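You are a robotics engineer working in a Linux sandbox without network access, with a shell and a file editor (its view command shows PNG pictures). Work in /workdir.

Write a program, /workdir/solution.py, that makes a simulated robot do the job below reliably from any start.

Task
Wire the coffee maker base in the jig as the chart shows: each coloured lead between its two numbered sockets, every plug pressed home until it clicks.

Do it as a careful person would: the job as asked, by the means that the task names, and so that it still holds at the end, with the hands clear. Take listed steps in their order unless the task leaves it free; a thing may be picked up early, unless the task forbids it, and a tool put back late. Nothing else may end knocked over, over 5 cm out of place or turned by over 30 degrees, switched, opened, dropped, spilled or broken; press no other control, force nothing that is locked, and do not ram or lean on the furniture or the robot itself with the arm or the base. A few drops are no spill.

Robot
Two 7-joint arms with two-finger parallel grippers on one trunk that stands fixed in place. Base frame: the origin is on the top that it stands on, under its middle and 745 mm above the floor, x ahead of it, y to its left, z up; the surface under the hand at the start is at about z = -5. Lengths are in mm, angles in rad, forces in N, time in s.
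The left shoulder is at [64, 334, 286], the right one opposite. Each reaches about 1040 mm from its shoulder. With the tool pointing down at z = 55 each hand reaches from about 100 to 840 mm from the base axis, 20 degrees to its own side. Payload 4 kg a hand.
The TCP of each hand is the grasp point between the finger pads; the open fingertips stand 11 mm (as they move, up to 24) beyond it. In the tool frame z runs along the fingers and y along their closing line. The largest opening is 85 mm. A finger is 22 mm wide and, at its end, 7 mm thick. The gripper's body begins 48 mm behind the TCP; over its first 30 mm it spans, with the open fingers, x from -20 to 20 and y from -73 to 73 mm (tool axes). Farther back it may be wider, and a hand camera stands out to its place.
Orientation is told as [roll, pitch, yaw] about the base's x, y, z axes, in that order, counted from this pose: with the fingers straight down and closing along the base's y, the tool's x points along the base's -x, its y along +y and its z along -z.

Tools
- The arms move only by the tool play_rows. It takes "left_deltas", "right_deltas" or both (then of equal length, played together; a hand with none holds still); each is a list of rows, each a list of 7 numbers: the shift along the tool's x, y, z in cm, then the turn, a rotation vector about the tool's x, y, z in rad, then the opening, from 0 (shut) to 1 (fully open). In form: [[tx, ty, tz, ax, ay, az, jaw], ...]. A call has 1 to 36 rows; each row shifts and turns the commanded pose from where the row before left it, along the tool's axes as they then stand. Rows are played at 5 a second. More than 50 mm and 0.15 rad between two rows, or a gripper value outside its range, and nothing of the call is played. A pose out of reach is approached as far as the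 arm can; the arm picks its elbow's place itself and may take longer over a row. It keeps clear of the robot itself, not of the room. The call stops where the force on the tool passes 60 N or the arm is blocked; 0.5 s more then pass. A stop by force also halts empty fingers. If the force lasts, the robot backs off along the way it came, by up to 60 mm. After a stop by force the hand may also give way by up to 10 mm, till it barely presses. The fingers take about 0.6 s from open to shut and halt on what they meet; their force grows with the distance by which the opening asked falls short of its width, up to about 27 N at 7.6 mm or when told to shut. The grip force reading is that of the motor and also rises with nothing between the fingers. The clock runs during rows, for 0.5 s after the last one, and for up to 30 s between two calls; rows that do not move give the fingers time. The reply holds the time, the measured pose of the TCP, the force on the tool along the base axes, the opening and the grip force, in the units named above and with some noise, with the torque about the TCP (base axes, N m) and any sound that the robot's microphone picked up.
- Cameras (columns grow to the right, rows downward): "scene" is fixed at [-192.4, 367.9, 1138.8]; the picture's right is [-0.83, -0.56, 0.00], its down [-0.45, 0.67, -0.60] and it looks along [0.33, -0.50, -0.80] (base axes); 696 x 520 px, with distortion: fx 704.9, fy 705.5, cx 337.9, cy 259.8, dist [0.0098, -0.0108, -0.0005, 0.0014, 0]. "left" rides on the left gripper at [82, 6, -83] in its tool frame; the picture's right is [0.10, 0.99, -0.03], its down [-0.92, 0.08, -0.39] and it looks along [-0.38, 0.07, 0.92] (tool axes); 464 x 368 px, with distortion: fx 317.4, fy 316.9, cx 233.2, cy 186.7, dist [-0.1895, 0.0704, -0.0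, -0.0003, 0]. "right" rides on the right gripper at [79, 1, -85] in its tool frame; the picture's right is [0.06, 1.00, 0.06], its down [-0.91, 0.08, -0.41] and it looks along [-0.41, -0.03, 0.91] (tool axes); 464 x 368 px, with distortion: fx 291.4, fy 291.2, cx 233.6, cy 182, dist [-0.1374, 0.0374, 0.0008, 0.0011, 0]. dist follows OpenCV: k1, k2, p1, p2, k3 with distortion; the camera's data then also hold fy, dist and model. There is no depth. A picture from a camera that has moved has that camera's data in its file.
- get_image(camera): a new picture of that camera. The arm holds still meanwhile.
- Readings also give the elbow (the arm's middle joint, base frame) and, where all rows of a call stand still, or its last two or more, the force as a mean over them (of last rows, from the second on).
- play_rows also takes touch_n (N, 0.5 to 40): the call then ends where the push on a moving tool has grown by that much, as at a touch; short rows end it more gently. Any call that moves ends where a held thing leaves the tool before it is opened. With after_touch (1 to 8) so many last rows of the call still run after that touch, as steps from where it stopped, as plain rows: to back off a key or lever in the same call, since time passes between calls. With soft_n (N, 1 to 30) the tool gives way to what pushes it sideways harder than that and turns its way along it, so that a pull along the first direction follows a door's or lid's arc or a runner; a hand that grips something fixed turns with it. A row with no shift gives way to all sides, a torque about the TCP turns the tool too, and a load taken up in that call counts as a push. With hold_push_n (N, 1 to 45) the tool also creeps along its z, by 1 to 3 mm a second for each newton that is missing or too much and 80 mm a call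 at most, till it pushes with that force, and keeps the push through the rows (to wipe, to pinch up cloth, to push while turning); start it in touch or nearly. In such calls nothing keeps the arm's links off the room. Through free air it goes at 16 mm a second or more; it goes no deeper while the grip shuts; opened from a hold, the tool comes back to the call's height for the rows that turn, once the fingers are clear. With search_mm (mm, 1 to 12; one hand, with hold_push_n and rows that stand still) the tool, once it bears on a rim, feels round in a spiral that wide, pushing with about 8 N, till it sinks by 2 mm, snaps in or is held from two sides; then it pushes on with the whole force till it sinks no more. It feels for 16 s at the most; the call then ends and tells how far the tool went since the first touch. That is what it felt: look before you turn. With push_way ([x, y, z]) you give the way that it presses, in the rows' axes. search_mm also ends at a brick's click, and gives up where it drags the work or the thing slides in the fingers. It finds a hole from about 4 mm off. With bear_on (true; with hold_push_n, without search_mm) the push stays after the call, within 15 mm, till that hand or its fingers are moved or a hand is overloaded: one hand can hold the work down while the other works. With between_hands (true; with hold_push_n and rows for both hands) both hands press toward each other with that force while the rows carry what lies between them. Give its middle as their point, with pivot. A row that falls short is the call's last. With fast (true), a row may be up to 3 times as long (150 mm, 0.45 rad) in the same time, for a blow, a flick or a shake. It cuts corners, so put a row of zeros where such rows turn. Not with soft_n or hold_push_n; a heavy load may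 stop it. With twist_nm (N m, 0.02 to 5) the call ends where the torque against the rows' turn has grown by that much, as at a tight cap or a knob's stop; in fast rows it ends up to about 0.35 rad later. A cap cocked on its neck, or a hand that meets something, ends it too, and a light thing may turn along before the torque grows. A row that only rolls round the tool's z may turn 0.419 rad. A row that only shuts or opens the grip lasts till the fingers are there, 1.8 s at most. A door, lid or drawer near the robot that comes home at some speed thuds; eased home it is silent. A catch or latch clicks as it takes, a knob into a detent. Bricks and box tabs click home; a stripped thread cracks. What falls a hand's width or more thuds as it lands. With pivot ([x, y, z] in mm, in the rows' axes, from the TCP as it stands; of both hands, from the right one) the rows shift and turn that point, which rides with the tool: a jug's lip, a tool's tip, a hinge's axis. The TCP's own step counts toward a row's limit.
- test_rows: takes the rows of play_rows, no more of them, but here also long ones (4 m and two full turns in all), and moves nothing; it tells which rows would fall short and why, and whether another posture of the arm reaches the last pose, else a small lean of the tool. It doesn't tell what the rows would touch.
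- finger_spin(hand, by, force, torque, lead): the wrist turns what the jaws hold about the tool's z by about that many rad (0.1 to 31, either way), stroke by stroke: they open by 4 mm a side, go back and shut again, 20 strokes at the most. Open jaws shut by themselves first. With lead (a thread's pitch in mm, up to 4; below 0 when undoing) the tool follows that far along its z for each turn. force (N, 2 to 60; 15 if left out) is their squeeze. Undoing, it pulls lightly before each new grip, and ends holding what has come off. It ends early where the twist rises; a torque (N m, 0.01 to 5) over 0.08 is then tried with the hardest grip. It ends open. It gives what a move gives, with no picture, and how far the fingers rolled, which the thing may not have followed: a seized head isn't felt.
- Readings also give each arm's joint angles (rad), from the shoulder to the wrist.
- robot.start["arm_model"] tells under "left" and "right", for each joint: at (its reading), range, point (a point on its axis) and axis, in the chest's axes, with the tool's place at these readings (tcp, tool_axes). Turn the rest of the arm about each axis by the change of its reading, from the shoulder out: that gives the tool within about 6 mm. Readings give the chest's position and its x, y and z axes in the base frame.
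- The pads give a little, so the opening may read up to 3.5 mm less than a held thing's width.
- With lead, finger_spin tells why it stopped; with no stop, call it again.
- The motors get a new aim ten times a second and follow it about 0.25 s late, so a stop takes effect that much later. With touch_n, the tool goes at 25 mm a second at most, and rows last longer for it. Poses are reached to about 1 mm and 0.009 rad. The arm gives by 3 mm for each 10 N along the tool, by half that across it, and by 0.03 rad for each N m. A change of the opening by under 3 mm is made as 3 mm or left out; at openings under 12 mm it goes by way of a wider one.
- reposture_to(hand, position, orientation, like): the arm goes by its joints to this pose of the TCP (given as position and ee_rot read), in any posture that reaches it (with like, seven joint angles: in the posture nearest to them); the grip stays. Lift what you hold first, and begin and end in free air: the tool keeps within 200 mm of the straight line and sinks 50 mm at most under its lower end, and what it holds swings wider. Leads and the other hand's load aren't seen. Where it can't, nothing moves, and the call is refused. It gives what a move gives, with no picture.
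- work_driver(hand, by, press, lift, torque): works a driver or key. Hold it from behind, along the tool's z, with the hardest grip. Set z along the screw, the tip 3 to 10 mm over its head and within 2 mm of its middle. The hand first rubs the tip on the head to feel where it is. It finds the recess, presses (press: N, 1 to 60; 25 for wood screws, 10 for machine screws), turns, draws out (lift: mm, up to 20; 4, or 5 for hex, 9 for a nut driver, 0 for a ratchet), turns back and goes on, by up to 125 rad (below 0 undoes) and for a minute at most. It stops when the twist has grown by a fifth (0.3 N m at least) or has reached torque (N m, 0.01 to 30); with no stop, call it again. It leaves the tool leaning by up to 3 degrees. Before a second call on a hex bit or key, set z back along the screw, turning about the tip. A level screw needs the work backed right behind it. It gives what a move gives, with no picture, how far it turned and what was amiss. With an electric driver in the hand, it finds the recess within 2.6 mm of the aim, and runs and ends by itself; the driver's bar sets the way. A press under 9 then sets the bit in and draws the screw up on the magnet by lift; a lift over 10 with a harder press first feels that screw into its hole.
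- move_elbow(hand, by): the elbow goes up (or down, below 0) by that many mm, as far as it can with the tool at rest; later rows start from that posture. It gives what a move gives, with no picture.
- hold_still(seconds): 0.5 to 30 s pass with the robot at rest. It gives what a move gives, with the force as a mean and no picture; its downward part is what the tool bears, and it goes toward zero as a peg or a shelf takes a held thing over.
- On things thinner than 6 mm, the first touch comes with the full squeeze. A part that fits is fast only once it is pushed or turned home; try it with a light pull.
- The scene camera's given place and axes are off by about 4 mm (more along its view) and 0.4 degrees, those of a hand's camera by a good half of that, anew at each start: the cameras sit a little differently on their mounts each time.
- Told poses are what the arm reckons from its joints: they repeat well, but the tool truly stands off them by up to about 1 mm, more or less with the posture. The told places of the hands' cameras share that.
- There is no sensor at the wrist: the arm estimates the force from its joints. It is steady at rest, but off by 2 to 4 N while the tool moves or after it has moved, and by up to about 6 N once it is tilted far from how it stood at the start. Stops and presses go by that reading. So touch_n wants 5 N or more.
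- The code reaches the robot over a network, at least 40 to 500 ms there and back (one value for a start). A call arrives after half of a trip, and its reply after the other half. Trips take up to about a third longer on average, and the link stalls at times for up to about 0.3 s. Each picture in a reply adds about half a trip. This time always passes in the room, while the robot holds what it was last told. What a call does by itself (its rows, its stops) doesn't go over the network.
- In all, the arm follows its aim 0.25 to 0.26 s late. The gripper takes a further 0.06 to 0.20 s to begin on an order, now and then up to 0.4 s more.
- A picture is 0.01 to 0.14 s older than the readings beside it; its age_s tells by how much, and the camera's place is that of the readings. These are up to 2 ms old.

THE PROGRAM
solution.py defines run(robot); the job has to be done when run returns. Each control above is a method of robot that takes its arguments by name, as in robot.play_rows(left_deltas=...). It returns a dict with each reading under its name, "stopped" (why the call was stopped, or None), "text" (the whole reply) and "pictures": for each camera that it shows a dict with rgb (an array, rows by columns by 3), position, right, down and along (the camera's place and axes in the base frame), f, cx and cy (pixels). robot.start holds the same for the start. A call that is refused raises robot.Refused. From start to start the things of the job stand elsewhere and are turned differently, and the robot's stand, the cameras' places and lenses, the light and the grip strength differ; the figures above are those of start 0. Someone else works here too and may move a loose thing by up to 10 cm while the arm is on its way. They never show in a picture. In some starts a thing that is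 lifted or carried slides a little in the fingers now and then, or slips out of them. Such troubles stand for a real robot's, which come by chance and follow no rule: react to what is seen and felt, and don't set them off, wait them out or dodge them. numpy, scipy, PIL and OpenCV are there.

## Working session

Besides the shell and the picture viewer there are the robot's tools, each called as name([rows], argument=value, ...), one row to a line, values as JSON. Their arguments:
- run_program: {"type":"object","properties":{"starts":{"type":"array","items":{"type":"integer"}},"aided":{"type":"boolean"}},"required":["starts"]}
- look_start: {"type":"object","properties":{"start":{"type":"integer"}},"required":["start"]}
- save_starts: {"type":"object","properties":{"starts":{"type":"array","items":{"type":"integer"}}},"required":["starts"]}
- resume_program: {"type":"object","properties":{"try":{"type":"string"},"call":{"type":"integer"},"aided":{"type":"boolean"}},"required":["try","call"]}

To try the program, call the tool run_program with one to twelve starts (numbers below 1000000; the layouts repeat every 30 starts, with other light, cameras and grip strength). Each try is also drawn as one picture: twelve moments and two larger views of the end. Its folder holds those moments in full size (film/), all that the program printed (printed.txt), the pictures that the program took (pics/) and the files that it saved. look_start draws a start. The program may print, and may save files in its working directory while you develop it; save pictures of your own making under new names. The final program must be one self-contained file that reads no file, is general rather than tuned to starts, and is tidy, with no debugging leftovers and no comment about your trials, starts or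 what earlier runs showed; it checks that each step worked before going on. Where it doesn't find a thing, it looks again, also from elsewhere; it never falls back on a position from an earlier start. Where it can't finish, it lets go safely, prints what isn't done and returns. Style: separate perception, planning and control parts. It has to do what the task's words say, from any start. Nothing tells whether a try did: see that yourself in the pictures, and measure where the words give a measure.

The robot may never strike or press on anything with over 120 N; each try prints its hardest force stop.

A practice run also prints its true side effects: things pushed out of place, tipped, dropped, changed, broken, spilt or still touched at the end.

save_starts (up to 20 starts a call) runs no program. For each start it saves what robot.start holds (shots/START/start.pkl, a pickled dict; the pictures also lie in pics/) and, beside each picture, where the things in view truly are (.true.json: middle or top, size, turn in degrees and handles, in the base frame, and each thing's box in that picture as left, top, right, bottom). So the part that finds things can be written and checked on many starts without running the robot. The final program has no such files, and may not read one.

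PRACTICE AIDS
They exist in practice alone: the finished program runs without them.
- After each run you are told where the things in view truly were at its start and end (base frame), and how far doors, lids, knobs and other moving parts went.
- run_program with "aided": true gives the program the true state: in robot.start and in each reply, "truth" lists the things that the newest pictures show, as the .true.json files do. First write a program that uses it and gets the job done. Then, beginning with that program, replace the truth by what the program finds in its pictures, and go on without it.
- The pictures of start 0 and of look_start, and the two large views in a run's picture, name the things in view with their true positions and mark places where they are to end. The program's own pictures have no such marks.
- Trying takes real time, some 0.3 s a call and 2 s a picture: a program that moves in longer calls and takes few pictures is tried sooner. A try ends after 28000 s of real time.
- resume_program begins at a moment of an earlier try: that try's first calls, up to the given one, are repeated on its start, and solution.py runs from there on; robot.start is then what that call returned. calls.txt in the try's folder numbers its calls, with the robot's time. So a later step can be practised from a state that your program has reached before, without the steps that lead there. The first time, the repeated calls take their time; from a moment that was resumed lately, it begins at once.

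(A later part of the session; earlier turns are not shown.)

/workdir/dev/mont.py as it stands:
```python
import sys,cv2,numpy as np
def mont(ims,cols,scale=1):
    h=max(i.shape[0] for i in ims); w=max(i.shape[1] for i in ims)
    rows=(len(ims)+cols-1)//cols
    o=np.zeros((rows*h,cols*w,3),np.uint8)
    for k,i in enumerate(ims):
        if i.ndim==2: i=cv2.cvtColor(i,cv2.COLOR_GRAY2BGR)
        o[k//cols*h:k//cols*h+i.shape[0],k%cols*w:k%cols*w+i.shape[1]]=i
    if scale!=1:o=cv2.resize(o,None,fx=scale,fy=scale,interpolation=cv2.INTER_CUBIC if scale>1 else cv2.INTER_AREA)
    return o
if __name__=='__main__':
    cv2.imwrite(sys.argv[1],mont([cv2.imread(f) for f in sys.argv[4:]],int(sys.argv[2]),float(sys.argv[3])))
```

```bash
cd /workdir && cat src/52_cords.py src/54_grasps.py src/56_laying.py
```

```text
@dataclass
class CordShapes:
    """For each of many cases, the several shapes in which a cord could come to rest, seen from above."""
    lines: np.ndarray  # points along each shape, as x + iy
    turnings: np.ndarray  # how far its heading turns from the first plug to the second
    strains: np.ndarray  # its bending energy; 1 for a half circle
    ends: tuple

    @property
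    def strain(self):
        return self.strains.min(-1)

    @property
    def turning(self):
        return np.take_along_axis(self.turnings, self.strains.argmin(-1)[..., None], -1)[..., 0]

    def distance(self, points):
        """The level distance of points from the likeliest shape of a single case."""
        return np.abs(self.lines[self.strains.argmin()] - (points[..., :1] + 1j * points[..., 1:2])).min(-1)

    def cost(self, keep_off):
        """How unwelcome each case is: strained, or likely near places given as (point, radius, margin, weight)."""
        def nearness(lines, point, radius, margin, weight):
            gap = np.abs(lines - complex(*point[:2])).min(-1) - radius
            return weight * (np.exp(-(np.maximum(gap, 0) / margin) ** 2) - np.minimum(gap, 0) / 40)

        costs = (sum(nearness(self.lines, *place) for place in keep_off)
                 + sum(nearness(self.lines[..., 5:-5], end, 8, 14, 1.5) for end in self.ends))
        return 0.6 * self.strain + np.max(costs * np.exp(2 * (self.strain[..., None] - self.strains)), -1)


def cord_shapes(first, first_heading, second, second_heading, turning=None):
    """The level shapes of a cord between two plugs, for many headings of their sleeves and, if known, turnings."""
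    start, end = (h[..., None] for h in np.broadcast_arrays(first_heading, second_heading))
    origin = complex(*first[:2]) + SLEEVE_END[1] * np.exp(1j * start)
    chord = (complex(*second[:2]) + SLEEVE_END[1] * np.exp(1j * end) - origin) / CORD_LENGTH
    t, orders = (np.arange(40) + 0.5) / 40, np.arange(1, 6)
    waves = np.sin(np.pi * orders[:, None] * t)
    turning = (end + np.pi - start) % (2 * np.pi) - (0, 2 * np.pi) if turning is None else turning[..., None]
    turning = np.repeat(turning, 4, -1)
    bends = np.zeros(turning.shape + orders.shape)
    bends[..., :2] = CORNERS[:turning.shape[-1], 1:]
    for _ in range(30):
        way = np.exp(1j * (start[..., None] + turning[..., None] * t + bends @ waves))
        miss, slope = chord - way.mean(-1), 1j * way @ waves.T / len(t)
        slope = np.stack([slope.real, slope.imag], -2)
        eased = np.swapaxes(slope / orders ** 2, -1, -2)
        wanted = slope @ bends[..., None] + np.stack([miss.real, miss.imag], -1)[..., None]
        step = (eased @ np.linalg.solve(slope @ eased + 1e-5 * np.eye(2), wanted))[..., 0] - bends
        bends += 0.5 * step / np.maximum(1, norm(step))[..., None]
    strain = (turning / np.pi) ** 2 + np.sum((orders * bends) ** 2, -1) / 2 + 60 * np.abs(miss)
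    return CordShapes(origin[..., None] + np.cumsum(way, -1) * CORD_LENGTH / len(t), turning, strain, (first, second))


def cord_between(plug, mate):
    return cord_shapes(plug.middle, plug.heading, mate.middle, mate.heading, np.array(mate.winding - plug.winding))


def first_winding(jig, plug, mate, cord=np.zeros((1, 3))):
    """A plug's winding while its lead lies as it was laid out: in one loop that points away from the jig.

    Points along the cord, if given, tell which way round the plug has turned from there.
    """
    outward = jig.pose.R[:, 1] * np.sign(jig.pose.inward((plug.middle + mate.middle) / 2)[1])
    slider = Plug(plug.colour, plug.pose, plug.scale)
    for way in unit(np.diff(cord[:16], axis=0)):
        slider.move_to(Pose(R=swing(slider.pose.R[:, 1], way) @ slider.pose.R))
    return (wrap(slider.heading - heading(outward)) - slider.winding
            + np.pi / 2 * np.sign(np.cross(outward, plug.middle - mate.middle)[2]))


HEADINGS = np.radians(np.arange(-180, 180, 15))
ENTRY = 26.0  # the last straight stretch of the hand's way to a grasp
RELEASE = 8.0  # how much wider than a thing the fingers open to leave it


@functools.lru_cache
def plug_grasps(scale):
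    """All ways to hold a plug with its pin free: the tool's places and axes in the plug's frame, and their costs."""
    width = 2 * BODY_HALF[0] * scale
    tip = fingertip_reach(width)
    sleeve = Rod(SLEEVE_END * scale * UP, SLEEVE_END * scale * (1, 2, 1), SLEEVE_RADIUS * scale)
    across, up = np.meshgrid(np.linspace(-5, 5, 11), np.linspace(1.5, 18.5, 18))
    fingers = finger_points(width, width)
    grasps = []
    for quarter, tilt in itertools.product(range(4), np.radians(np.arange(-70, 71, 10))):
        upright = rot_z(quarter * np.pi / 2) @ TOOL_DOWN
        face = scale * (across.reshape(-1, 1) * upright[:, 0] + up.reshape(-1, 1) * UP)
        R = upright @ rot((0, tilt, 0))
        short_of_sleeve = (BODY_MIDDLE - SLEEVE_END)[2] * np.cos(tilt) - SLEEVE_RADIUS - 1.1
        for side, depth in itertools.product((0, -1.7, 1.7, -3.5, 3.5, -7, 7, -10, 10), (short_of_sleeve, 0, 2.5, 5.5)):
            tool = Pose(BODY_MIDDLE * scale + R @ (side, 0, depth * scale - tip), R)
            local, points = tool.inward(face), tool.outward(fingers)
            held = np.mean((np.abs(local[:, 0]) < FINGER_HALF_WIDTH) & (local[:, 2] < tip))
            if held > 0.17 and points[:, 2].min() > 2.5 and sleeve.distance(points).min() > 0.9:
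                hides_pin = R[1, 0] > 0.3
                grasps.append((tool.p, R, 3 * (1 - held) ** 2 + 0.8 * abs(tilt) + 0.03 * abs(side) + 0.5 * hides_pin))
    return tuple(map(np.array, zip(*grasps)))


def pose_cost(space, p, R, shut, wide):
    """The cost of working with the tool at many poses, between two openings; infinite where it can't be done."""
    cost = np.full(len(p), np.inf)
    slack = space.reach.slack(p, R)
    lift = np.maximum(0, 10 - space.headroom(p, R, wide))[:, None] * UP
    slack = np.minimum(slack, space.reach.slack(p + lift, R) + 5)
    chosen = np.flatnonzero((slack > 0) & (R[:, 2, 2] < -0.3))
    hand = np.minimum(*(space.clearance(p[chosen] + by, R[chosen]) for by in (0, lift[chosen])))
    chosen, hand = chosen[hand > 2], hand[hand > 2]
    fingers = space.distance(placed(finger_points(shut, wide), p[chosen], R[chosen])).min(-1)
    cost[chosen] = (np.where(fingers > 0.8, 2.5 * np.exp(-np.abs(fingers) / 1.2), np.inf) + 1.5 * np.exp(-hand / 8)
                    + 2 * np.exp(-slack[chosen] / 20) + 1.5 * (1 + R[chosen, 2, 2]))
    return cost


def entry_way(R):
    """The direction from which the open fingers come onto a thing: upward, but along the pads."""
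    return unit(UP - R[..., 1] * R[..., 2:, 1])


def snag_costs(cords, p, R, opening, harmless):
    """For many grasps, the cost of the points of cords that would lie between the fingers or under them."""
    x, y, z = np.moveaxis((cords - p[:, None]) @ R, -1, 0)
    beside = np.abs(y) - opening / 2
    met = (np.abs(x) < FINGER_HALF_WIDTH + 1) & (z > -20) & (z < fingertip_reach(opening) + 1) & ~harmless
    return 6 * np.tanh(np.sum(met & (beside < 1.5), -1) / 12) + 1.5 * np.tanh(np.sum(met & (beside < 8), -1) / 20)


def pick_costs(space, plug, cords):
    """For each way to hold a plug: the cost of picking it up so, and the opening to come with."""
    p, R, cost = plug_grasps(plug.scale)
    p, R = plug.pose.outward(p), plug.pose.R @ R
    openings = plug.width + np.array([14.0, 9.0, 5.0])
    costs = np.array([pose_cost(space, p, R, plug.width, opening) + extra
                      for opening, extra in zip(openings, (0, 0.2, 0.7))])
    for row, opening in zip(costs, openings):
        for back in (0.3 * ENTRY, ENTRY):
            fingers = placed(finger_points(opening, opening), p + back * entry_way(R), R)
            row[space.distance(fingers).min(-1) < 0.8] = np.inf
    cords = cords[norm(cords - plug.middle) < 55]
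    cost = cost + snag_costs(cords, p, R, openings[1], norm(cords - plug.at(SLEEVE_END)) < 12)
    return cost + costs.min(0), openings[costs.argmin(0)]


@dataclass
class Move:
    """One arm takes a plug to a socket, to a hole of a rack or, by its cord, to an open place."""
    cost: float
    arm: object
    plug: Plug
    hold: Pose  # of the tool, in the plug's frame
    opening: float
    goal: Pose  # of the plug
    turn: float  # about the vertical on the way; None if either way round will do
    socket: int = 0
    dangle: float = 0.0  # the length of cord between the fingers and the plug

    @property
    def grasp(self):
        return self.plug.pose @ self.hold


def later_work(cell, colour):
    """The places that a lead's cord should keep off."""
    taken = {plug.socket for plug in cell.plugs}.union(cell.chart.wiring[colour])
    return ([(cell.jig.socket(number), 0, 24, 6) for number in SOCKETS if number not in taken]
            + [(plug.middle, 8, 10, 1.5) if plug.socket else (plug.middle, 8, 22, 3)
               for plug in cell.plugs if plug.colour != colour]
            + [(post.a, post.radius, 15, 3) for post in cell.posts])


def cord_costs(cell, plug, mate, place, headings):
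    """For each heading of a plug at a new place: the cost of its cord's shape, and the turn that leads there."""
    end = cord_shapes(place, headings, mate.middle, mate.heading)
    turns = mate.winding - plug.winding - end.turning
    return end.cost(later_work(cell, plug.colour)) + 0.1 * turns ** 2, turns


def first_socket_costs(cell, plug, mate, hole, last):
    """The same for a lead's first plug; its mate turns a little in the rack, and will follow to the socket last."""
    turns, yields = wrap(HEADINGS - plug.heading), np.array([-1.0, 0.0, 1.0])
    turning = mate.winding - plug.winding - turns[:, None]
    between = cord_shapes(hole, HEADINGS[:, None], mate.middle, mate.heading + yields, turning + yields)
    end = cord_shapes(hole, HEADINGS[:, None], last, HEADINGS)
    return ((end.cost(later_work(cell, plug.colour)) + 0.1 * (end.turning - turning) ** 2).min(1)
            + 0.5 * between.strain.min(1) + (norm(hole - mate.middle) / 190) ** 4 + 0.1 * turns ** 2), turns


def hole_targets(cell, plug):
    """Where a plug could go: its lead's free sockets and, if it lies loose, the racks' free holes.

    For each hole and heading: the plug's place and axes, the socket's number, the cost, and the turn on the way.
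    """
    jig, mate = cell.jig, cell.mate(plug)
    others = np.array([other.middle for other in cell.plugs if other is not plug])
    targets = []
    for number, last in itertools.permutations(cell.chart.wiring[plug.colour]):
        hole = jig.socket(number)
        if not mate.socket:
            targets.append((hole, number, *first_socket_costs(cell, plug, mate, hole, jig.socket(last))))
        elif mate.socket == last:
            targets.append((hole, number, *cord_costs(cell, plug, mate, hole, HEADINGS)))
    if not plug.stands_in(jig.holes()):
        for hole in jig.rack_holes():
            if norm(others - hole).min() > 24 and norm(hole - mate.middle) < 0.75 * CORD_LENGTH:
                costs, turns = cord_costs(cell, plug, mate, hole, HEADINGS)
                targets.append((hole, 0, costs + 2.5 + 5 * plug.racked, turns))
    holes, sockets, costs, turns = zip(*targets)
    return (np.repeat(holes, len(HEADINGS), 0), rot_z(np.tile(HEADINGS, len(holes)) - np.pi / 2),
            np.repeat(sockets, len(HEADINGS)), np.ravel(costs), np.ravel(turns))


def best_of_each_kind(costs, R, count):
    """The indices of the few cheapest usable grasps for each way to turn the tool."""
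    usable = np.argsort(costs)[:np.isfinite(costs).sum()]
    kinds = np.unique(R[usable].reshape(-1, 9).round(3), axis=0, return_inverse=True)[1].ravel()
    return usable[np.array([np.sum(kinds[:i] == kind) < count for i, kind in enumerate(kinds)], bool)]


def put_costs(space, plug, targets, grasps):
    """The tool's places and axes, and the costs, for bringing a plug to each target (columns) in each grasp (rows)."""
    holes, goal_R, sockets, costs, _ = targets
    hold_p, hold_R, weakness = (part[grasps] for part in plug_grasps(plug.scale))
    p, R = holes + np.einsum("tij,gj->gti", goal_R, hold_p), goal_R @ hold_R[:, None]
    cost = pose_cost(space, p.reshape(-1, 3), R.reshape(-1, 3, 3), plug.width, plug.width + RELEASE)
    return p, R, cost.reshape(p.shape[:2]) + costs + np.outer(weakness ** 2, sockets > 0)


def hole_moves(cell, plug, cords=np.zeros((0, 3))):
    """The ways to bring a plug into a hole, given points of the cords round it; best first."""
    targets = holes, goal_R, sockets, _, turns = hole_targets(cell, plug)
    hold_p, hold_R, _ = plug_grasps(plug.scale)
    moves = []
    for arm in cell.arms:
        space = cell.space(arm, plug)
        pick_cost, openings = pick_costs(space, plug, cords)
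        grasps = best_of_each_kind(pick_cost, hold_R, 3)
        p, R, cost = put_costs(space, plug, targets, grasps)
        turned = space.reach.turn(plug.pose.outward(hold_p[grasps, None]), plug.pose.R @ hold_R[grasps, None], p, R)
        wrong_way = np.abs(turned - turns) > np.pi
        cost += pick_cost[grasps, None] + 4 * wrong_way
        for _ in range(16):
            if np.isfinite(cost).any():
                best = row, target = np.unravel_index(cost.argmin(), cost.shape)
                grasp = grasps[row]
                moves.append(Move(cost[best], arm, plug, Pose(hold_p[grasp], hold_R[grasp]), openings[grasp],
                                  Pose(holes[target], goal_R[target]), None if wrong_way[best] else turns[target],
                                  int(sockets[target])))
                cost[(norm(norm(R - R[best])) < 0.3) & (norm(holes - holes[target]) < 1)] = np.inf
    return sorted(moves, key=lambda move: move.cost)


PINCH = 13.0  # the opening with which the fingers come onto a cord


def fallen(R):
    """The axes of a plug once it has fallen on its side or on its back."""
    R = swing(R[:, 2], level(heading(R[:, 2]))) @ R
    return swing(R[:, 1] if R[2, 1] > abs(R[2, 0]) else np.copysign(1, R[2, 0]) * R[:, 0], UP) @ R


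def open_spots(cell, plug, mate, cord):
    """Places on the bench or a rack, within a cord's reach, where a plug would lie clear; and their costs.

    Pushing a plug toward its own cord costs extra, since that buckles the cord into loops.
    """
    jig, space = cell.jig, cell.space(cell.arms[0], plug)
    flat = jig.pose.shifted(plug.width / 2 * UP)
    bench = plane_grid(flat, 175, 300, 25).reshape(-1, 3)
    gaps = Space(space.reach, -np.inf, [], space.work + space.room).distance(bench)
    racks = flat.outward([(x * jig.scale, side * (RACK_OFFSET - 2), RACK_HALF[2] * jig.scale)
                          for side in (-1, 1) for x in range(-75, 76, 15)])
    others = np.array([other.middle for other in cell.plugs if other is not plug])
    spots, gaps = np.r_[bench, racks], np.r_[gaps, np.minimum(norm(racks[:, None] - others).min(1) - 10, 30)]
    pushes = np.maximum(0, (spots - plug.middle) @ unit((cord.mean(0) - plug.middle) * (1, 1, 0)))
    costs = 3 * np.exp(-gaps / 20) + norm(spots - plug.middle) / 100 + (pushes / 55) ** 2
    for colour in LEAD_COLOURS.keys() - {plug.colour}:
        if len(cell.lead(colour)) == 2:
            costs += 5 * np.exp(-(cord_between(*cell.lead(colour)).distance(spots) / 35) ** 2)
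    chosen = np.flatnonzero((gaps > 24) & (norm(spots - mate.middle) < 0.75 * CORD_LENGTH))
    chosen = chosen[np.argsort(costs[chosen])[:50]]
    return spots[chosen], costs[chosen]


def onward_costs(cell, plug, spots, turns):
    """The cost of bringing a plug into a hole once it lies at each of these spots, turned by so much."""
    targets, flat = hole_targets(cell, plug), fallen(plug.pose.R)
    hold_p, hold_R, weakness = plug_grasps(plug.scale)
    p, R = (hold_p - BODY_MIDDLE * plug.scale) @ flat.T, flat @ hold_R
    height = placed(finger_points(plug.width, plug.width), p, R)[..., 2].min(-1) + plug.width / 2
    halfway = (height > 1.8) & (R[:, 2, 2] < -0.45) & (hold_R[:, 2, 2] < -0.45)
    grasps = best_of_each_kind(np.where(halfway, weakness, np.inf), R, 1)
    to_turn = targets[-1] - turns[:, None]
    best = np.full(len(spots), 25.0)
    for arm in cell.arms:
        space = cell.space(arm, plug)
        for grasp, end_p, end_R, put in zip(grasps, *put_costs(space, plug, targets, grasps)):
            if np.isfinite(put).any():
                start_p, start_R = spots + rot_z(turns) @ p[grasp], rot_z(turns) @ R[grasp]
                wrong_way = np.abs(space.reach.turn(start_p[:, None], start_R[:, None], end_p, end_R) - to_turn) > np.pi
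                best = np.minimum(best, pose_cost(space, start_p, start_R, plug.width, 2 * plug.width) + weakness[grasp]
                                  + (put + 0.1 * to_turn ** 2 + 4 * wrong_way).min(1))
    return best


def resting_places(cell, plug, cord):
    """The best ways to lay a plug down so that a hand can take it by its body: cost, place and turn."""
    mate = cell.mate(plug)
    spots, spot_costs = open_spots(cell, plug, mate, cord)
    if not len(spots):
        return []
    costs, turns = np.swapaxes([cord_costs(cell, plug, mate, spot, plug.heading + HEADINGS) for spot in spots], 0, 1)
    onward = onward_costs(cell, plug, np.repeat(spots, len(HEADINGS), 0), turns.ravel()).reshape(turns.shape)
    costs += spot_costs[:, None] + ndimage.convolve1d(onward, (0.12, 0.76, 0.12), mode="wrap")
    places, rank = [], costs.copy()
    for _ in range(30):
        best = spot, _ = np.unravel_index(rank.argmin(), rank.shape)
        places.append((costs[best] + 2, spots[spot], turns[best]))
        rank += 0.7 * (norm(spots - spots[spot]) < 60)[:, None] * (np.abs(turns - turns[best]) < 0.4)
        rank[best] = np.inf
    return places


def cord_grasps(plug, cord):
    """Ways to pinch a cord, given as points from its plug on: the tool's places and axes, costs and lengths of cord."""
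    line = np.r_[plug.at(SLEEVE_END + np.outer((-8, -4, 0, 4), (0, 1, 0))), cord[2:]]
    lengths = np.cumsum(np.r_[-8, norm(np.diff(line, axis=0))])
    leans = [(rot((0, pitch, 0)) @ rot((roll, 0, 0)), abs(roll))
             for pitch, roll in itertools.product((0, -0.25, 0.25, -0.5, 0.5), repeat=2)]
    grasps = []
    for i in range(3, max(4, len(line) - 2), 2):
        stretch = line[i - 3:i + 4]
        along = unit(stretch[-1] - stretch[0])
        crooked = np.ptp(stretch @ level(heading(along) + np.pi / 2))
        for flip, (lean, awry), (depth, risk) in itertools.product((0, np.pi), leans, ((7, 0), (4.5, 0.4), (2.5, 1.5))):
            R = rot_z(heading(along) + flip) @ TOOL_DOWN @ lean
            grasps.append((line[i] - R[:, 2] * (fingertip_reach(PINCH) - depth), R,
                           awry + risk + lengths[i] / 15 + crooked / 4 + along[2] ** 2, lengths[i]))
    return tuple(map(np.array, zip(*grasps)))


def cord_moves(cell, plug, cord, cords):
    """The ways to take a plug by its cord, and by no other stretch of cord, and lay it down in the open."""
    gaps = norm(cords[:, None] - cord)
    along = np.where(gaps.min(1) < 4.5, np.cumsum(np.r_[0, norm(np.diff(cord, axis=0))])[gaps.argmin(1)], np.inf)
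    along[plug.sleeve().distance(cords) < 2] = 0
    grasps, places, moves = cord_grasps(plug, cord), resting_places(cell, plug, cord), []
    lowest = plug.at(np.r_[BODY_MIDDLE + CORNERS * BODY_HALF, [-PIN_LENGTH * UP]])[:, 2].min()
    for arm in cell.arms:
        space = cell.space(arm, plug)
        beside_plug = Space(space.reach, space.bench, space.work + [plug.body()], space.room)
        pick_cost = grasps[2] + pose_cost(beside_plug, *grasps[:2], 0, PINCH)
        usable = np.isfinite(pick_cost)
        p, R, _, lengths = (part[usable] for part in grasps)
        pick_cost[usable] += 1.5 * snag_costs(cords, p, R, PINCH, np.abs(along - lengths[:, None]) < 40)
        chosen = np.argsort(pick_cost)[:min(150, usable.sum())]
        p, R, _, lengths = (part[chosen] for part in grasps)
        for place_cost, spot, turn in places:
            middle = spot + (plug.middle[2] - lowest - plug.width / 2 + 1) * UP
            end_p, end_R = (p - plug.middle) @ rot_z(turn).T + middle, rot_z(turn) @ R
            lifts = np.maximum(0, space.bench + 4 - placed(finger_points(0, PINCH), end_p, end_R)[..., 2].min(-1))
            cost = place_cost + pick_cost[chosen] + pose_cost(space, end_p + lifts[:, None] * UP, end_R, 0, PINCH)
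            cost[np.abs(space.reach.turn(p, R, end_p, end_R) - turn) > np.pi] = np.inf
            for i in np.argsort(cost)[:min(3, np.isfinite(cost).sum())]:
                goal = plug_at(plug.colour, middle + lifts[i] * UP, rot_z(turn) @ plug.pose.R, plug.scale).pose
                moves.append(Move(cost[i], arm, plug, plug.pose.inverse() @ Pose(p[i], R[i]), PINCH, goal, turn,
                                  dangle=lengths[i]))
    return sorted(moves, key=lambda move: move.cost)
```

```bash
cd /workdir && cat src/74_scout.py src/76_fitter.py src/72_cell.py
```

```text
CLOSE, WIDE = (170, 195, 230), (270, 310)  # distances to look from


class Scout:
    """Takes the hands' cameras about to find the jig, the chart and the plugs."""

    def __init__(self, cell):
        self.cell = cell

    def find_jig(self):
        cell, (left, right) = self.cell, self.cell.arms
        for arm in cell.arms:
            cell.rise(arm)
        for arm, place in ((left, (230, -190)), (left, (330, -40)), (right, (380, -330)), (left, (330, 150))):
            cell.engage(arm)
            if cell.travel(arm, Pose((*place, CLEAR_HEIGHT), TOOL_DOWN)):
                jig = find_jig(arm.look(), BENCH_GUESS)
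                if jig is not None:
                    survey = Survey(jig)
                    survey.add(arm.view)
                    if survey.views:
                        cell.survey = survey
                        return
        raise Setback("the jig wasn't found")

    def read_chart(self):
        cell, (left, right) = self.cell, self.cell.arms
        for arm, place, yaw, pitch in ((left, (10, 30), 0, 0.6), (left, (10, -60), 0, 0.7), (left, (10, 120), 0, 0.7),
                                       (left, (0, 0), -0.4, 0.6), (left, (0, 0), 0.4, 0.6), (right, (30, 60), 0, 0.5)):
            cell.engage(arm)
            p = cell.jig.pose.outward((*place, CLEAR_HEIGHT - cell.jig.bench))
            if cell.travel(arm, Pose(p, rot_z(yaw) @ rot((0, -pitch, 0)) @ TOOL_DOWN)):
                cell.chart = read_chart(arm.look(), cell.jig.bench)
                if cell.chart is not None:
                    return
        raise Setback("the chart couldn't be read")

    def calibrate(self, arm):
        """Looks at the sockets from several sides, which shows where they are and how the camera sits."""
        cell = self.cell
        views = [view for view in cell.survey.views if view.mount is arm.mount]
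        while len(views) < 4 or (len(views) < 8 and arm.mount.doubt > 0.8):
            views.append(cell.look_at(arm, cell.jig.socket(8), (200, 240, 290), views, turned=True))
        balance_colours(views, cell.jig)
        note('cal', arm.side, len(views), cell.jig.state, arm.mount.doubt, arm.mount.cast, arm.mount.hue_shift)  #D

    def handiest(self, place):
        """The arms, with the one first that looks at a place most easily."""
        over = place + 120 * UP

        def ease(arm):
            return min(arm.reach.slack(over, arm.reach.neutral(over, -UP)), 20) - 30 * (arm in self.cell.parked)

        return sorted(self.cell.arms, key=ease, reverse=True)

    def record(self, seen):
        """Puts a plug on record, unless it is there already."""
        cell = self.cell
        if all(norm(plug.middle - seen.middle) > 12 for plug in cell.lead(seen.colour)):
            plug = min((plug for plug in cell.lost if plug.colour == seen.colour),
                       key=lambda plug: norm(plug.middle - seen.middle), default=seen)
            plug.move_to(seen.pose)
            cell.plugs.append(plug)
            if plug in cell.lost:
                cell.lost.remove(plug)
            else:
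                for plug, mate in itertools.permutations(cell.lead(seen.colour), 2):
                    plug.winding = first_winding(cell.jig, plug, mate)

    def search(self, colours):
        """Looks round until both plugs of each of these colours are on record."""
        cell, jig = self.cell, self.cell.jig

        def missing():
            return [colour for colour in colours if sum(plug.colour == colour for plug in cell.plugs) < 2]

        rounds = [(0, -165), (0, 165), (0, 0), (-110, -140), (110, -140), (110, 140), (-110, 140), (-130, 0),
                  (0, -280), (0, 280)]
        last_seen = [jig.pose.inward(plug.middle)[:2] for plug in cell.lost if plug.colour in colours]
        for place in jig.pose.outward([(*spot, 25) for spot in last_seen + rounds]):
            views = []
            for _ in range(3):
                if not missing():
                    return
                try:
                    views.append(cell.look_at(self.handiest(place)[0], place, WIDE, views))
                except Setback:
                    break
                for colour in missing():
                    for sighting in find_plugs(views, cell.jig, colour, place, 250):
                        note('search', colour, cell.jig.pose.inward(sighting.plug.middle), sighting.misfit)  #D
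                        if sighting.misfit < 0.5 and colour in missing():
                            self.record(sighting.plug)
                if len(views) > 1 and not any(plug.colour in missing() for plug in cell.plugs):
                    break
        if missing():
            raise Setback(f"not both plugs were found of: {', '.join(missing())}")

    def measure(self, plug, arm):
        """Finds how a plug lies, from close by, and returns the views. If it has gone, it is taken off the record."""
        cell, views, best = self.cell, [], None
        mates = [other for other in cell.plugs if other.colour == plug.colour and other is not plug]
        while len(views) < (5 if best else 3) and not (
                best and best.sure and (len(views) > 3 or best.plug.stands_in(cell.jig.holes()))):
            views.append(cell.look_at(arm, best.plug.middle if best else plug.middle, CLOSE, views))
            best = next((sighting for sighting in find_plugs(views[-4:], cell.jig, plug.colour, plug.middle, 40)
                         if sighting.misfit < 0.6
                         and all(norm(sighting.plug.middle - mate.middle) > 11 for mate in mates)), None)
        if best is None:
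            cell.lose(plug)
            raise Setback(f"a {plug.colour} plug is no longer where it was")
        note('measure', arm.side, len(views), best.misfit, best.lead, best.views, truly(best.plug))  #D
        plug.move_to(best.plug.pose)
        return views[-4:]

    def inspect(self):
        """Looks over the sockets, and takes those plugs off the record that are no longer in them."""
        cell, middle, views = self.cell, self.cell.jig.socket(8), []
        for _ in range(3):
            views.append(cell.look_at(self.handiest(middle)[0], middle, WIDE, views))
        for plug in [plug for plug in cell.plugs if plug.socket and not still_home(views, cell.jig, plug)]:
            note('NOT HOME', plug.colour, plug.socket)  #D
            cell.lose(plug)


EMPTY = 0.2  # the most that shut fingers read with nothing between them


class Fitter:
    """Carries out the moves: takes plugs up, and presses them into their holes or lays them down."""

    def __init__(self, cell):
        self.cell = cell
        self.doubted = None  # the place of the plug that last seemed to have been moved

    def carries(self, move, grasp, spin, held):
        """The ways to lift a plug and carry it to over its goal on which it hangs free and its cord stays slack.

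        While its mate isn't in a socket they keep low, since a raised cord levers the mate out of its rack.
        """
        cell, plug, home = self.cell, move.plug, move.goal @ held.inverse()
        space, mate = cell.space(move.arm, plug), cell.mate(plug)

        def lowest(pose):
            if move.dangle:
                return pose.outward(20 * UP) - (move.dangle + 15) * UP
            return (pose @ held).outward(-PIN_LENGTH * plug.scale * UP)

        over_jig = SOCKET_TOP * cell.jig.scale + np.array([15, 30, 46])
        for height in over_jig[-1:] if mate.socket else over_jig if move.socket else (42, *over_jig):
            over = home.shifted(UP * (space.bench + height - lowest(home)[2]))
            extra = space.headroom(over.p, over.R, plug.width)
            lifted = space.above(grasp.shifted((PIN_LENGTH + 8) * UP), plug.width, extra)
            for way, _ in routes(space, lifted, spin, over, plug.width, extra, move.turn):
                ends = np.array([lowest(pose) for pose in paced(lifted, way, 8, 0.3)])
                stretch = max(norm(pose.outward(20 * UP) - mate.middle) for pose in way) + move.dangle
                if space.distance(ends).min() > (14 if move.dangle else 8) and stretch < CORD_LENGTH:
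                    yield lifted, way

    def way_for(self, move):
        """The way to over the plug, if the robot can do the whole move after it; else None."""
        arm, grasp, home = move.arm, move.grasp, move.goal @ move.hold
        entry = grasp.shifted(ENTRY * entry_way(grasp.R))
        carries = self.carries(move, grasp, arm.reach.spin(grasp.p, grasp.R), move.hold.inverse())
        for lifted, carry in itertools.islice(carries, 2):
            then = [entry], [grasp], [lifted], carry, [home.shifted(-10 * UP)]
            way = self.cell.way_to(arm, self.cell.space(arm).above(entry, arm.opening), then)
            if way is not None:
                return way
        return None

    def perform(self, move, way):
        try:
            held = self.pick(move, way)
            self.carry(move, held)
            if move.dangle:
                self.lay(move, held)
            else:
                self.insert(move, held)
        except Setback:
            self.lower(move)
            raise
        finally:
            self.let_go(move.arm)

    def check_place(self, arm, plug):
        """Looks once more, from just over a plug, that it hasn't been moved."""
        seen = follow_plug(arm.look(), self.cell.jig, plug, 2.0, 0.1)
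        note('entry', seen and (seen.misfit, seen.views, arm.pose.R.T @ (seen.plug.middle - plug.middle), seen.plug.pose.angle_to(plug.pose)), truly(plug))  #D
        sight = unit(plug.middle - arm.view.pose.p)
        moved = seen is None or seen.misfit > 0.55 or norm(np.cross(seen.plug.middle - plug.middle, sight)) > 3
        if moved and (self.doubted is None or norm(self.doubted - plug.middle) > 3):
            self.doubted = plug.middle
            raise Setback(f"a {plug.colour} plug seems to have been moved")

    def pick(self, move, way):
        """Takes the plug up. Returns its pose in the tool's frame."""
        arm, plug, grasp = move.arm, move.plug, move.grasp
        back = entry_way(grasp.R)
        arm.opening = move.opening
        arm.follow(way)
        arm.follow([grasp.shifted(ENTRY * back)], step=20)
        if move.dangle < 40:
            self.check_place(arm, plug)
        if arm.close_in(grasp.p, back, (14, 5, 0)):
            note('met', arm.pose.p - grasp.p)  #D
            if norm(arm.pose.p - grasp.p) > 3:
                raise Setback(f"the fingers met something beside a {plug.colour} plug")
            arm.play([arm.aim.shifted(0.7 * back)])
        held = arm.pose.inverse() @ plug.pose
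        arm.grip(0.0)
        note('grip', arm.width, plug.width, arm.force, arm.reading('grasp_force'), truly(plug))  #D
        if not (EMPTY < arm.width < 8 if move.dangle else -2 < arm.width - plug.width < 1.6):
            arm.grip(move.opening)
            raise Setback(f"the fingers missed a {plug.colour} plug")
        if not move.dangle:
            squeezed = held.R[:, np.abs(held.R[1]).argmax()]
            R = swing(squeezed, np.array([0, np.sign(squeezed[1]), 0])) @ held.R
            held = plug_at(plug.colour, held.outward(BODY_MIDDLE * plug.scale) * (1, 0, 1), R, plug.scale).pose
        return held

    def carry(self, move, held):
        """Lifts and carries a plug; slowly, and ready to stop, if its cord may be caught somewhere."""
        arm, home, width = move.arm, move.goal @ held.inverse(), move.arm.width
        standing = move.plug.stands_in(self.cell.jig.holes())
        pace = {"step": 16, "turn": 0.1} if standing else {"step": 5, "turn": 0.06, "touch_n": 1.3 * TOUCH}
        for lifted, way in self.carries(move, arm.aim, arm.spin, held):
            if arm.can_follow([lifted], way, [home]):
                arm.follow([lifted], **pace)
                arm.follow(way, **pace)
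                for pose in way:
                    move.plug.move_to(pose @ held)
                if arm.width < max(EMPTY, width - 3):
                    raise Setback(f"a {move.plug.colour} plug slipped out of the fingers")
                return
        raise Setback(f"there is no way to carry a {move.plug.colour} plug")

    def lay(self, move, held):
        """Sets a dangling plug on the bench, and draws its cord out from it."""
        arm, plug, home = move.arm, move.plug, move.goal @ held.inverse()
        toward_plug = unit((move.goal.p - home.outward(20 * UP)) * (1, 1, 0))
        arm.follow([home.shifted(0.7 * move.dangle * toward_plug + (move.dangle + 25) * UP)], step=12)
        arm.feel(home.p - arm.aim.p, TOUCH, 4.0)
        plug.move_to(arm.pose @ held)
        note('laid', truly(plug))  #D

    def take_aim(self, move, held):
        """Looks at the hole and at the plug in the fingers. Returns the hole's place, and guesses for the pin's."""
        cell, arm, plug, hole = self.cell, move.arm, move.plug, move.goal.p
        view, guesses = cell.look(arm), PinGuesses(arm.pose.R[:, 1])
        offset = held_offset(view, cell.jig, Plug(plug.colour, arm.pose @ held, plug.scale))
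        if offset is not None:
            guesses.see(*offset)
        pixel = find_socket(view, hole, cell.jig.scale, 2.5)
        if pixel is not None:
            hole = view.on_plane(pixel, hole)
        note('aim', offset and offset[0], pixel is not None and hole - move.goal.p, truly(Plug(plug.colour, arm.pose @ held, plug.scale)))  #D
        return hole, guesses

    def find_hole(self, move, held):
        """Tries the pin on the hole until it sinks in."""
        arm, plug = move.arm, move.plug
        hole, guesses = self.take_aim(move, held)
        tip = held.outward(-PIN_LENGTH * plug.scale * UP)
        for _ in range(16):
            guess = guesses.likeliest()
            arm.close_in(hole - guess - arm.pose.R @ tip, UP, (8, 4, 1))
            arm.feel(-(PIN_LENGTH + 12) * UP, PROBE if move.socket else TOUCH)
            reached = arm.pose.outward(tip) - hole
            note('probe', guess, reached, arm.force, truly(Plug(plug.colour, arm.pose @ held, plug.scale)))  #D
            if arm.width < plug.width - 3:
                raise Setback(f"a {plug.colour} plug slipped out of the fingers")
            if reached[2] + guess[2] < -3.5:
                arm.play([arm.aim.shifted((arm.pose.p - arm.aim.p) * (1, 1, 0))])
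                return
            guesses.feel(reached)
            arm.play([arm.aim.shifted(rise * UP) for rise in (3, 6, 9, 12)])
        raise Setback(f"a {plug.colour} plug doesn't go into its hole")

    def press(self, arm, force):
        """Presses straight down, and eases off again. Returns how far the hand sank."""
        top = arm.pose.p[2]
        if force > PUSH:
            arm.play([arm.aim.shifted(-depth * UP) for depth in (2, 4)])
        if not arm.feel(-25 * UP, float(np.clip(force - arm.force[2], TOUCH, PUSH)), 1.0 if force > PUSH else 1.5):
            arm.play([arm.pose])
        note('press', force, top - arm.pose.p[2], arm.force, len(self.cell.link.sounds))  #D
        return top - arm.pose.p[2]

    def press_on_top(self, arm, plug):
        """Lets go of a plug that stands in its socket, and presses it with the shut fingertips."""
        arm.grip(arm.width + RELEASE)
        R = arm.aim.R
        edge = R @ (np.clip(-100 * R[2, 0], -10, 10), 0, fingertip_reach(0))
        over = Pose(plug.at(2 * BODY_MIDDLE) + (PIN_LENGTH + 6) * UP - edge, R)
        arm.follow([arm.aim.shifted((over.p[2] - arm.aim.p[2]) * UP), over], step=8)
        arm.grip(0.0)
        arm.feel(-(PIN_LENGTH + 12) * UP, TOUCH)
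        self.press(arm, HARDEST)
        arm.follow([over], step=8)

    def insert(self, move, held):
        link, arm, plug = self.cell.link, move.arm, move.plug
        clicks = link.clicks
        self.find_hole(move, held)
        plug.move_to(move.goal)
        if move.socket:
            if self.press(arm, PUSH) > 0.5 or link.clicks == clicks:
                self.press(arm, HARDEST if link.clicks == clicks else PUSH)
            if link.clicks == clicks:
                self.press_on_top(arm, plug)
            if link.clicks == clicks:
                raise Setback(f"a {plug.colour} plug didn't click")
            plug.socket = move.socket
        else:
            plug.racked += 1
        note('in', truly(plug))  #D

    def lower(self, move):
        """After a setback: sets down what the fingers still hold, and notes where the plug has got to."""
        arm = move.arm
        if arm.opening == 0:
            if arm.width > EMPTY:
                arm.feel(UP * min(0.0, self.cell.jig.bench + 24 - arm.aim.p[2]), TOUCH, 4.0)
            move.plug.move_to(arm.pose @ move.hold.inverse())
            self.cell.lose(move.plug)

    def let_go(self, arm):
        if arm.opening == 0:
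            arm.grip(max(arm.width + RELEASE, PINCH))
        arm.follow([self.cell.space(arm).above(arm.aim, arm.opening)], step=20)


BENCH_GUESS = -5.0
CLEAR_HEIGHT = 340.0  # of the TCP: over everything that stands on the bench


class Cell:
    """Both arms and what is known of the bench. Only one hand is at the work at a time."""

    def __init__(self, robot):
        self.link = Link(robot)
        self.arms = [Arm(self.link, side) for side in ("left", "right")]
        self.posts = [MAST[0]] + [Rod(arm.reach.shoulder * (1, 1, 0), arm.reach.shoulder + 20 * UP, COLUMN_RADIUS)
                                  for arm in self.arms]
        self.parked = set()
        self.survey = self.chart = None
        self.plugs, self.lost = [], []

    @property
    def jig(self):
        return self.survey.jig

    def other(self, arm):
        return self.arms[arm is self.arms[0]]

    def lead(self, colour):
        return [plug for plug in self.plugs if plug.colour == colour]

    def mate(self, plug):
        return next(other for other in self.lead(plug.colour) if other is not plug)

    def lose(self, plug):
        """Takes a plug off the record, to be looked for again."""
        self.plugs.remove(plug)
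        self.lost.append(plug)
        plug.socket = 0

    def space(self, arm, without=None):
        room = self.posts + MAST[1:]
        if self.survey is None:
            return Space(arm.reach, CLEAR_HEIGHT - TRAVEL_HEIGHT - 30, [], room)
        jig, idle = self.jig, self.other(arm)
        rest = self.rest_pose(idle)
        room.append(Rod(idle.reach.shoulder, idle.reach.elbow(idle.reach.wrist(rest.p, -UP)), COLUMN_RADIUS + 10))
        room += [Box(jig.pose, (-230, side * 335, -50), (900, side * 900, 125)) for side in (-1, 1)]
        room.append(Box(jig.pose, (230, -900, -50), (900, -240, 125)))
        room.append(Box(jig.pose, (260, 240, -50), (900, 900, 300)))
        room.append(self.chart.box() if self.chart else Box(jig.pose, (110, -500, -50), (900, 500, 290)))
        work = [box for _, box in jig.parts]
        for plug in self.plugs:
            if plug is not without:
                work += [plug.body(), plug.sleeve()]
        return Space(arm.reach, jig.bench, work, room)

    @staticmethod
    def rest_pose(arm):
        shoulder = arm.reach.shoulder
        p = (shoulder + 380 * level(-0.1 if arm.side == "left" else -1.1)) * (1, 1, 0) + (CLEAR_HEIGHT + 40) * UP
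        return Pose(p, arm.reach.neutral(p, -UP) @ rot_z(np.clip(arm.spin, -1.5, 1.5)))

    def way_to(self, arm, goal, then=()):
        """A way from the hand's place to the goal that the robot can follow and go on from; or None."""
        space = self.space(arm)
        start = space.above(arm.aim, arm.opening)
        for poses, _ in routes(space, start, arm.spin, goal, arm.opening):
            if arm.can_follow([start], poses, *then):
                return [start, *poses]
        return None

    def travel(self, arm, goal):
        way = self.way_to(arm, goal)
        if way is not None:
            arm.follow(way)
        return way is not None

    def rise(self, arm):
        """Takes a hand straight up to the clear height, drawing it in where the arm is too short."""
        goal = arm.aim.shifted(UP * max(0.0, CLEAR_HEIGHT - arm.aim.p[2]))
        poses = [arm.aim.shifted((goal.p - arm.aim.p) * part) for part in (0.33, 0.67, 1.0)]
        for pose in poses:
            while norm(arm.reach.wrist(pose.p, pose.R[:, 2]) - arm.reach.shoulder) > arm.reach.far - 15:
                pose.p += 5 * unit((arm.reach.shoulder - pose.p) * (1, 1, 0))
        arm.follow(poses)

    def park(self, arm, afresh=False):
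        if afresh or (arm not in self.parked and (arm.wound_up or not self.travel(arm, self.rest_pose(arm)))):
            self.rise(arm)
            p = self.rest_pose(arm).p
            arm.unwind(Pose(p, arm.reach.neutral(p, -UP)))
            note('unwound', arm.side, arm.reading('joint angles'))  #D
        self.parked.add(arm)

    def engage(self, arm):
        self.park(self.other(arm))
        self.parked.discard(arm)

    def look(self, arm):
        view = arm.look()
        self.survey.add(view, [plug.socket for plug in self.plugs])
        return view

    def vantage(self, arm, target, ranges, earlier=(), turned=False):
        return viewpoints(self.space(arm), self.jig, arm.aim, arm.spin, arm.view, target, ranges, earlier,
                          arm.opening, turned)

    def look_at(self, arm, target, ranges, earlier=(), turned=False):
        """A new picture of a place, from another side than the earlier ones."""
        self.engage(arm)
        for pose in itertools.islice(self.vantage(arm, target, ranges, earlier, turned), 12):
            if self.travel(arm, pose):
                return self.look(arm)
        raise Setback(f"the {arm.side} hand finds no place to look from")
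```

```bash
cd /workdir && cat dev/common.py dev/hooks.py dev/t20.py dev/t24.py dev/n.sh; ls runs/017_start10 | head -20
```

```text
import glob,pickle,sys,json,time
sys.path.insert(0,'/workdir/dev')
for _f in sorted(glob.glob('/workdir/src/*.py')): exec(compile(open(_f).read(),_f,'exec'))
from mont import mont
np.set_printoptions(precision=2,suppress=True,linewidth=160)
def save(name,rgb): cv2.imwrite('/workdir/dev/'+name+'.png',np.ascontiguousarray(rgb[...,::-1]) if rgb.ndim==3 else rgb)
def gridded(v,frame,hx,hy,step,g=10):
    im=np.ascontiguousarray(sample(v.rgb,v.project(plane_grid(frame,hx,hy,step))))
    im=(255*(im/255.)**.7).astype(np.uint8); o=im.copy()
    for x in range(-hx//g*g+g,hx,g):
        X=int(round((x+hx)/step)); cv2.line(o,(X,0),(X,9999),(255,255,0),1)
        if x%(2*g)==0: cv2.putText(im,str(x),(X-10,12),0,.4,(255,0,255),1); cv2.putText(o,str(x),(X-10,12),0,.4,(255,0,255),1)
    for y in range(-hy//g*g+g,hy,g):
        Y=int(round((y+hy)/step)); cv2.line(o,(0,Y),(9999,Y),(255,255,0),1)
        if y%(2*g)==0: cv2.putText(im,str(y),(0,Y+4),0,.4,(255,0,255),1); cv2.putText(o,str(y),(0,Y+4),0,.4,(255,0,255),1)
    return cv2.addWeighted(im,.75,o,.25,0)
def load_run(d):
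    """views of a run, with the final mounts and jig"""
    D=[pickle.load(open(f,'rb')) for f in sorted(glob.glob(d+'/v*.pkl'))]
    M={}
    for x in D:
        M.setdefault(x['side'],Mount()).twist=x['twist']
    V=[]
    for x in D:
        v=View(x['pic'],M[x['side']],Pose(x['p'],x['R']),x['w']); v.tag=x['tag']; v.truth=x['truth']; v.side=x['side']; V.append(v)
    J=[x['jig'] for x in D if x['jig'] is not None]
    for m in M.values(): balance_colours([v for v in V if v.mount is m][:6],Jig(J[-1]))
    return V,Jig(J[-1])
RUNS=sorted(glob.glob('/workdir/runs/00[89]_*'))
def DBG(*a): print(*[np.round(x,2) if not isinstance(x,str) else x for x in a],end=" | ")
def vs_truth(plug,T):
    c=plug.at((0,4,5)); t=min([t for t in T if t['name']==plug.colour+' plug'],key=lambda t:norm(c-t['centre']))
    R=plug.pose.R
    return f"d{np.round(c-t['centre'],1)} yaw{np.degrees(wrap(heading(R[:,0])+np.pi-np.radians(t['yaw']))):.0f} tilt {np.degrees(np.arccos(R[2,2])):.0f}/{t['tilt']}"
class FakeRobot:
    def __init__(s,n): s.start=pickle.load(open(f'/workdir/shots/{n%30}/start.pkl','rb'))
def fake_cell(d):
    n=int(d.split('start')[1]); f=f'/tmp/cell{n}.pkl'
    import os
    cell=Cell(FakeRobot(n))
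    if not os.path.exists(f):
        V,jig=load_run(d); v=[v for v in V if v.tag=='chart'][0]
        T=[t for t in v.truth if 'chart' in t['name']][0]
        F=Pose((*T['centre'][:2],T['foot_top_z'][0]),rot_z(np.radians(T['yaw']+90)))@Pose((-T['size'][1]/2,0,0),rot((0,-CHART_SLOPE,0)))
        chart=Chart(F,T['size'][0]/420,{'brown': [1, 3], 'red': [4, 5], 'blue': [2, 6], 'green': [7, 8]})
        P=[]
        for t in [t for v in V for t in v.truth if 'plug' in t['name']]:
            c=t['name'].split()[0]
            if any(norm(p.middle-t['centre'])<15 for p in P): continue
            g=[v for v in V if isinstance(v.tag,dict) and norm(np.subtract(v.tag['centre'],t['centre']))<5]
            if t['tilt']: P.append(find_plugs(g,jig,c,np.array(t['centre']),25)[0].plug)
            else:
                R=rot_z(np.radians(t['yaw']+180)); P.append(Plug(c,Pose(t['centre']-R@(0,4,5)*jig.scale,R),jig.scale))
        pickle.dump((jig.state,chart,P),open(f,'wb'))
    st,cell.chart,cell.plugs=pickle.load(open(f,'rb')); cell.survey=Survey(Jig(st))
    for p in cell.plugs: p.winding=first_winding(cell.jig,p,cell.mate(p))
    return cell
def show(m,jig):
    a=m.plug.pose@m.hold; b=m.goal@m.hold
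    return f"{m.cost:.1f} {m.arm.side[0]} x{jig.pose.inward(m.plug.middle)[0]:.0f}>{m.socket} h{np.degrees(heading(m.goal.R[:,1])):.0f} {'y' if abs(m.hold.R[1,1])>.5 else 'x'} t{np.degrees(np.arccos(min(1,-a.R[2,2]))):.0f}/{np.degrees(np.arccos(min(1,-b.R[2,2]))):.0f} turn{m.turn and round(np.degrees(m.turn))}"
def note(*a): print(*a)
def run_views(name):
    d='/workdir/runs/'+name; V,jig=load_run(d)
    return dict(zip([int(f[-8:-4]) for f in sorted(glob.glob(d+'/v*.pkl'))],V)),jig
def true_upright(v,jig,colour,near):
    t=min([t for t in v.truth if t['name']==colour+' plug'],key=lambda t:norm(np.subtract(t['centre'],near)))
    R=rot_z(np.radians(t['yaw']+180)); return Plug(colour,Pose(t['centre']-R@(0,4,5)*jig.scale,R),jig.scale)
# ---- dev hooks
import pickle as _pk, time as _tm, sys as _sys
np.set_printoptions(precision=1,suppress=True,linewidth=200)
_N=[0]; _T0=_tm.time(); TAG=['']; _LOG=open('calls.log','w')
_call=Link.call
def _c(self,control,**a):
    r=_call(self,control,**a); _N[0]+=1
    h=next((k.split('_')[0] for k in a if k.endswith('_deltas')),a.get('hand'))
    ex=[l for l in r['text'].split('\n') if not l.startswith(('left_','right_','clock','chest','left joints','right joints','taken','every row'))]
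    o={k:v for k,v in a.items() if not k.endswith('_deltas')}
    s=f"#{_N[0]} {_tm.time()-_T0:.0f}s t={self.readings.get('clock')} {control} {h} {len(a.get(f'{h}_deltas',[]))} {o or ''}"
    if h and h+'_position' in r: s+=f" p{r[h+'_position']} F{r[h+'_ft_force']} w{r[h+'_width']} q{np.round(r[h+'_joint angles'],2).tolist()}"
    print(s,ex or '',file=_LOG,flush=True)
    return r
Link.call=_c
_look=Arm.look
def _l(self):
    v=_look(self); R=self.link.readings
    _pk.dump(dict(pic=R['pictures'][self.side],side=self.side,p=v.tool.p,R=v.tool.R,w=v.opening,tag=TAG[0],truth=R.get('truth'),twist=self.mount.twist.copy(),jig=CELL[0].jig.state if CELL and CELL[0].survey else None),open(f'v{_N[0]:04d}.pkl','wb'))
    return v
Arm.look=_l
CELL=[]
_ci=Cell.__init__
def _ci2(self,robot): CELL.append(self); _ci(self,robot)
Cell.__init__=_ci2
_NOTES=open('notes.log','w')
def _fmt(x):
    if isinstance(x,(float,np.floating)): return f'{x:.2f}'
    if isinstance(x,np.ndarray): return '['+' '.join(f'{v:.2f}' if np.abs(x).max()<1.2 else f'{v:.1f}' for v in x.ravel())+']'
    if isinstance(x,tuple): return '('+' '.join(map(_fmt,x))+')'
    return str(x)
def note(*a): print(f'#{_N[0]}',*map(_fmt,a),file=_NOTES,flush=True)
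def truly(plug):
    T=[t for t in CELL[0].link.readings.get('truth') or [] if t['name']==plug.colour+' plug']
    if not T: return ''
    c=plug.at((0,4,5)); t=min(T,key=lambda t:norm(c-t['centre'])); R=plug.pose.R
    return f"err{_fmt(c-t['centre'])} yaw{np.degrees(wrap(heading(R[:,0])+np.pi-np.radians(t['yaw']))):.0f} tilt{np.degrees(plug.tilt):.0f}/{t['tilt']}"
def show(m,jig):
    a=m.plug.pose@m.hold; b=m.goal@m.hold
    return f"{m.cost:.1f} {m.arm.side[0]} x{jig.pose.inward(m.plug.middle)[0]:.0f}>{m.socket} h{np.degrees(heading(m.goal.R[:,1])):.0f} {'y' if abs(m.hold.R[1,1])>.5 else 'x'} t{np.degrees(np.arccos(min(1,-a.R[2,2]))):.0f}/{np.degrees(np.arccos(min(1,-b.R[2,2]))):.0f} turn{m.turn and round(np.degrees(m.turn))}"+(f" s{m.dangle:.0f} to{_fmt(jig.pose.inward(m.goal.p)[:2])}" if m.dangle else '')
_run=run
def run(robot):
    try: _run(robot)
    except Exception as e:
        import traceback; traceback.print_exc(file=_NOTES); _NOTES.flush(); print('EXC',repr(e)[:80])
exec(open('/workdir/dev/common.py').read())
a=sys.argv[1:]; ims=[]
for i in range(0,len(a),3):
    for f in sorted(glob.glob(f'/workdir/runs/{a[i]}/v*.pkl')):
        n=int(f[-8:-4])
        if int(a[i+1])<=n<=int(a[i+2]):
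            im=np.ascontiguousarray(pickle.load(open(f,'rb'))['pic']['rgb']); cv2.putText(im,str(n),(4,24),0,.8,(255,255,0),2); ims.append(im)
save('m1',mont(ims,min(len(ims),3 if len(ims)<=6 else 4),.8 if len(ims)<=6 else .65))
# crops round a point: t24.py run x y z from to [more groups]
exec(open('/workdir/dev/common.py').read())
a=sys.argv[1:]; ims=[]; HALF=float(__import__('os').environ.get('H',32))
for i in range(0,len(a),6):
    P=np.array(a[i+1:i+4],float); row=[]
    for f in sorted(glob.glob(f'/workdir/runs/{a[i]}/v*.pkl')):
        n=int(f[-8:-4])
        if int(a[i+4])<=n<=int(a[i+5]):
            x=pickle.load(open(f,'rb')); m=Mount(); m.twist=x['twist']; v=View(x['pic'],m,Pose(x['p'],x['R']),x['w'])
            px=v.project(P)
            if not(0<px[0]<464 and 0<px[1]<368): continue
            fr=Pose(P,swing(v.pose.R[:,2],unit(P-v.pose.p))@v.pose.R)
            im=np.ascontiguousarray((255*(sample(v.rgb,v.project(plane_grid(fr,HALF,HALF,HALF/100)))/255.)**.75).astype(np.uint8)); cv2.putText(im,str(n),(2,14),0,.5,(255,255,0),1); row.append((norm(P-v.pose.p)+300*unit(v.pose.p-P)[2]+200*(not v.shows(P)),n,im))
    row=[r[2] for r in sorted(sorted(row,key=lambda r:r[0])[:6],key=lambda r:r[1])]; ims+=row+[np.zeros_like(row[0])]*(6-len(row))
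save('m1',mont(ims,6,1))
#!/bin/bash
# n.sh run start from to
grep -v "search\|no way\|close\|press\|cal \|out of reach" /workdir/runs/$1_start$2/notes.log | awk -v a=$3 -v b=$4 '{n=substr($1,2)+0; if(n>=a&&n<=b)print}' | cut -c1-${5:-125}
calls.log
calls.txt
film
film.png
notes.log
pics
printed.txt
solution.py
v0007.pkl
v0010.pkl
v0013.pkl
v0016.pkl
v0019.pkl
v0024.pkl
v0027.pkl
v0030.pkl
v0033.pkl
v0036.pkl
v0039.pkl
v0042.pkl
```

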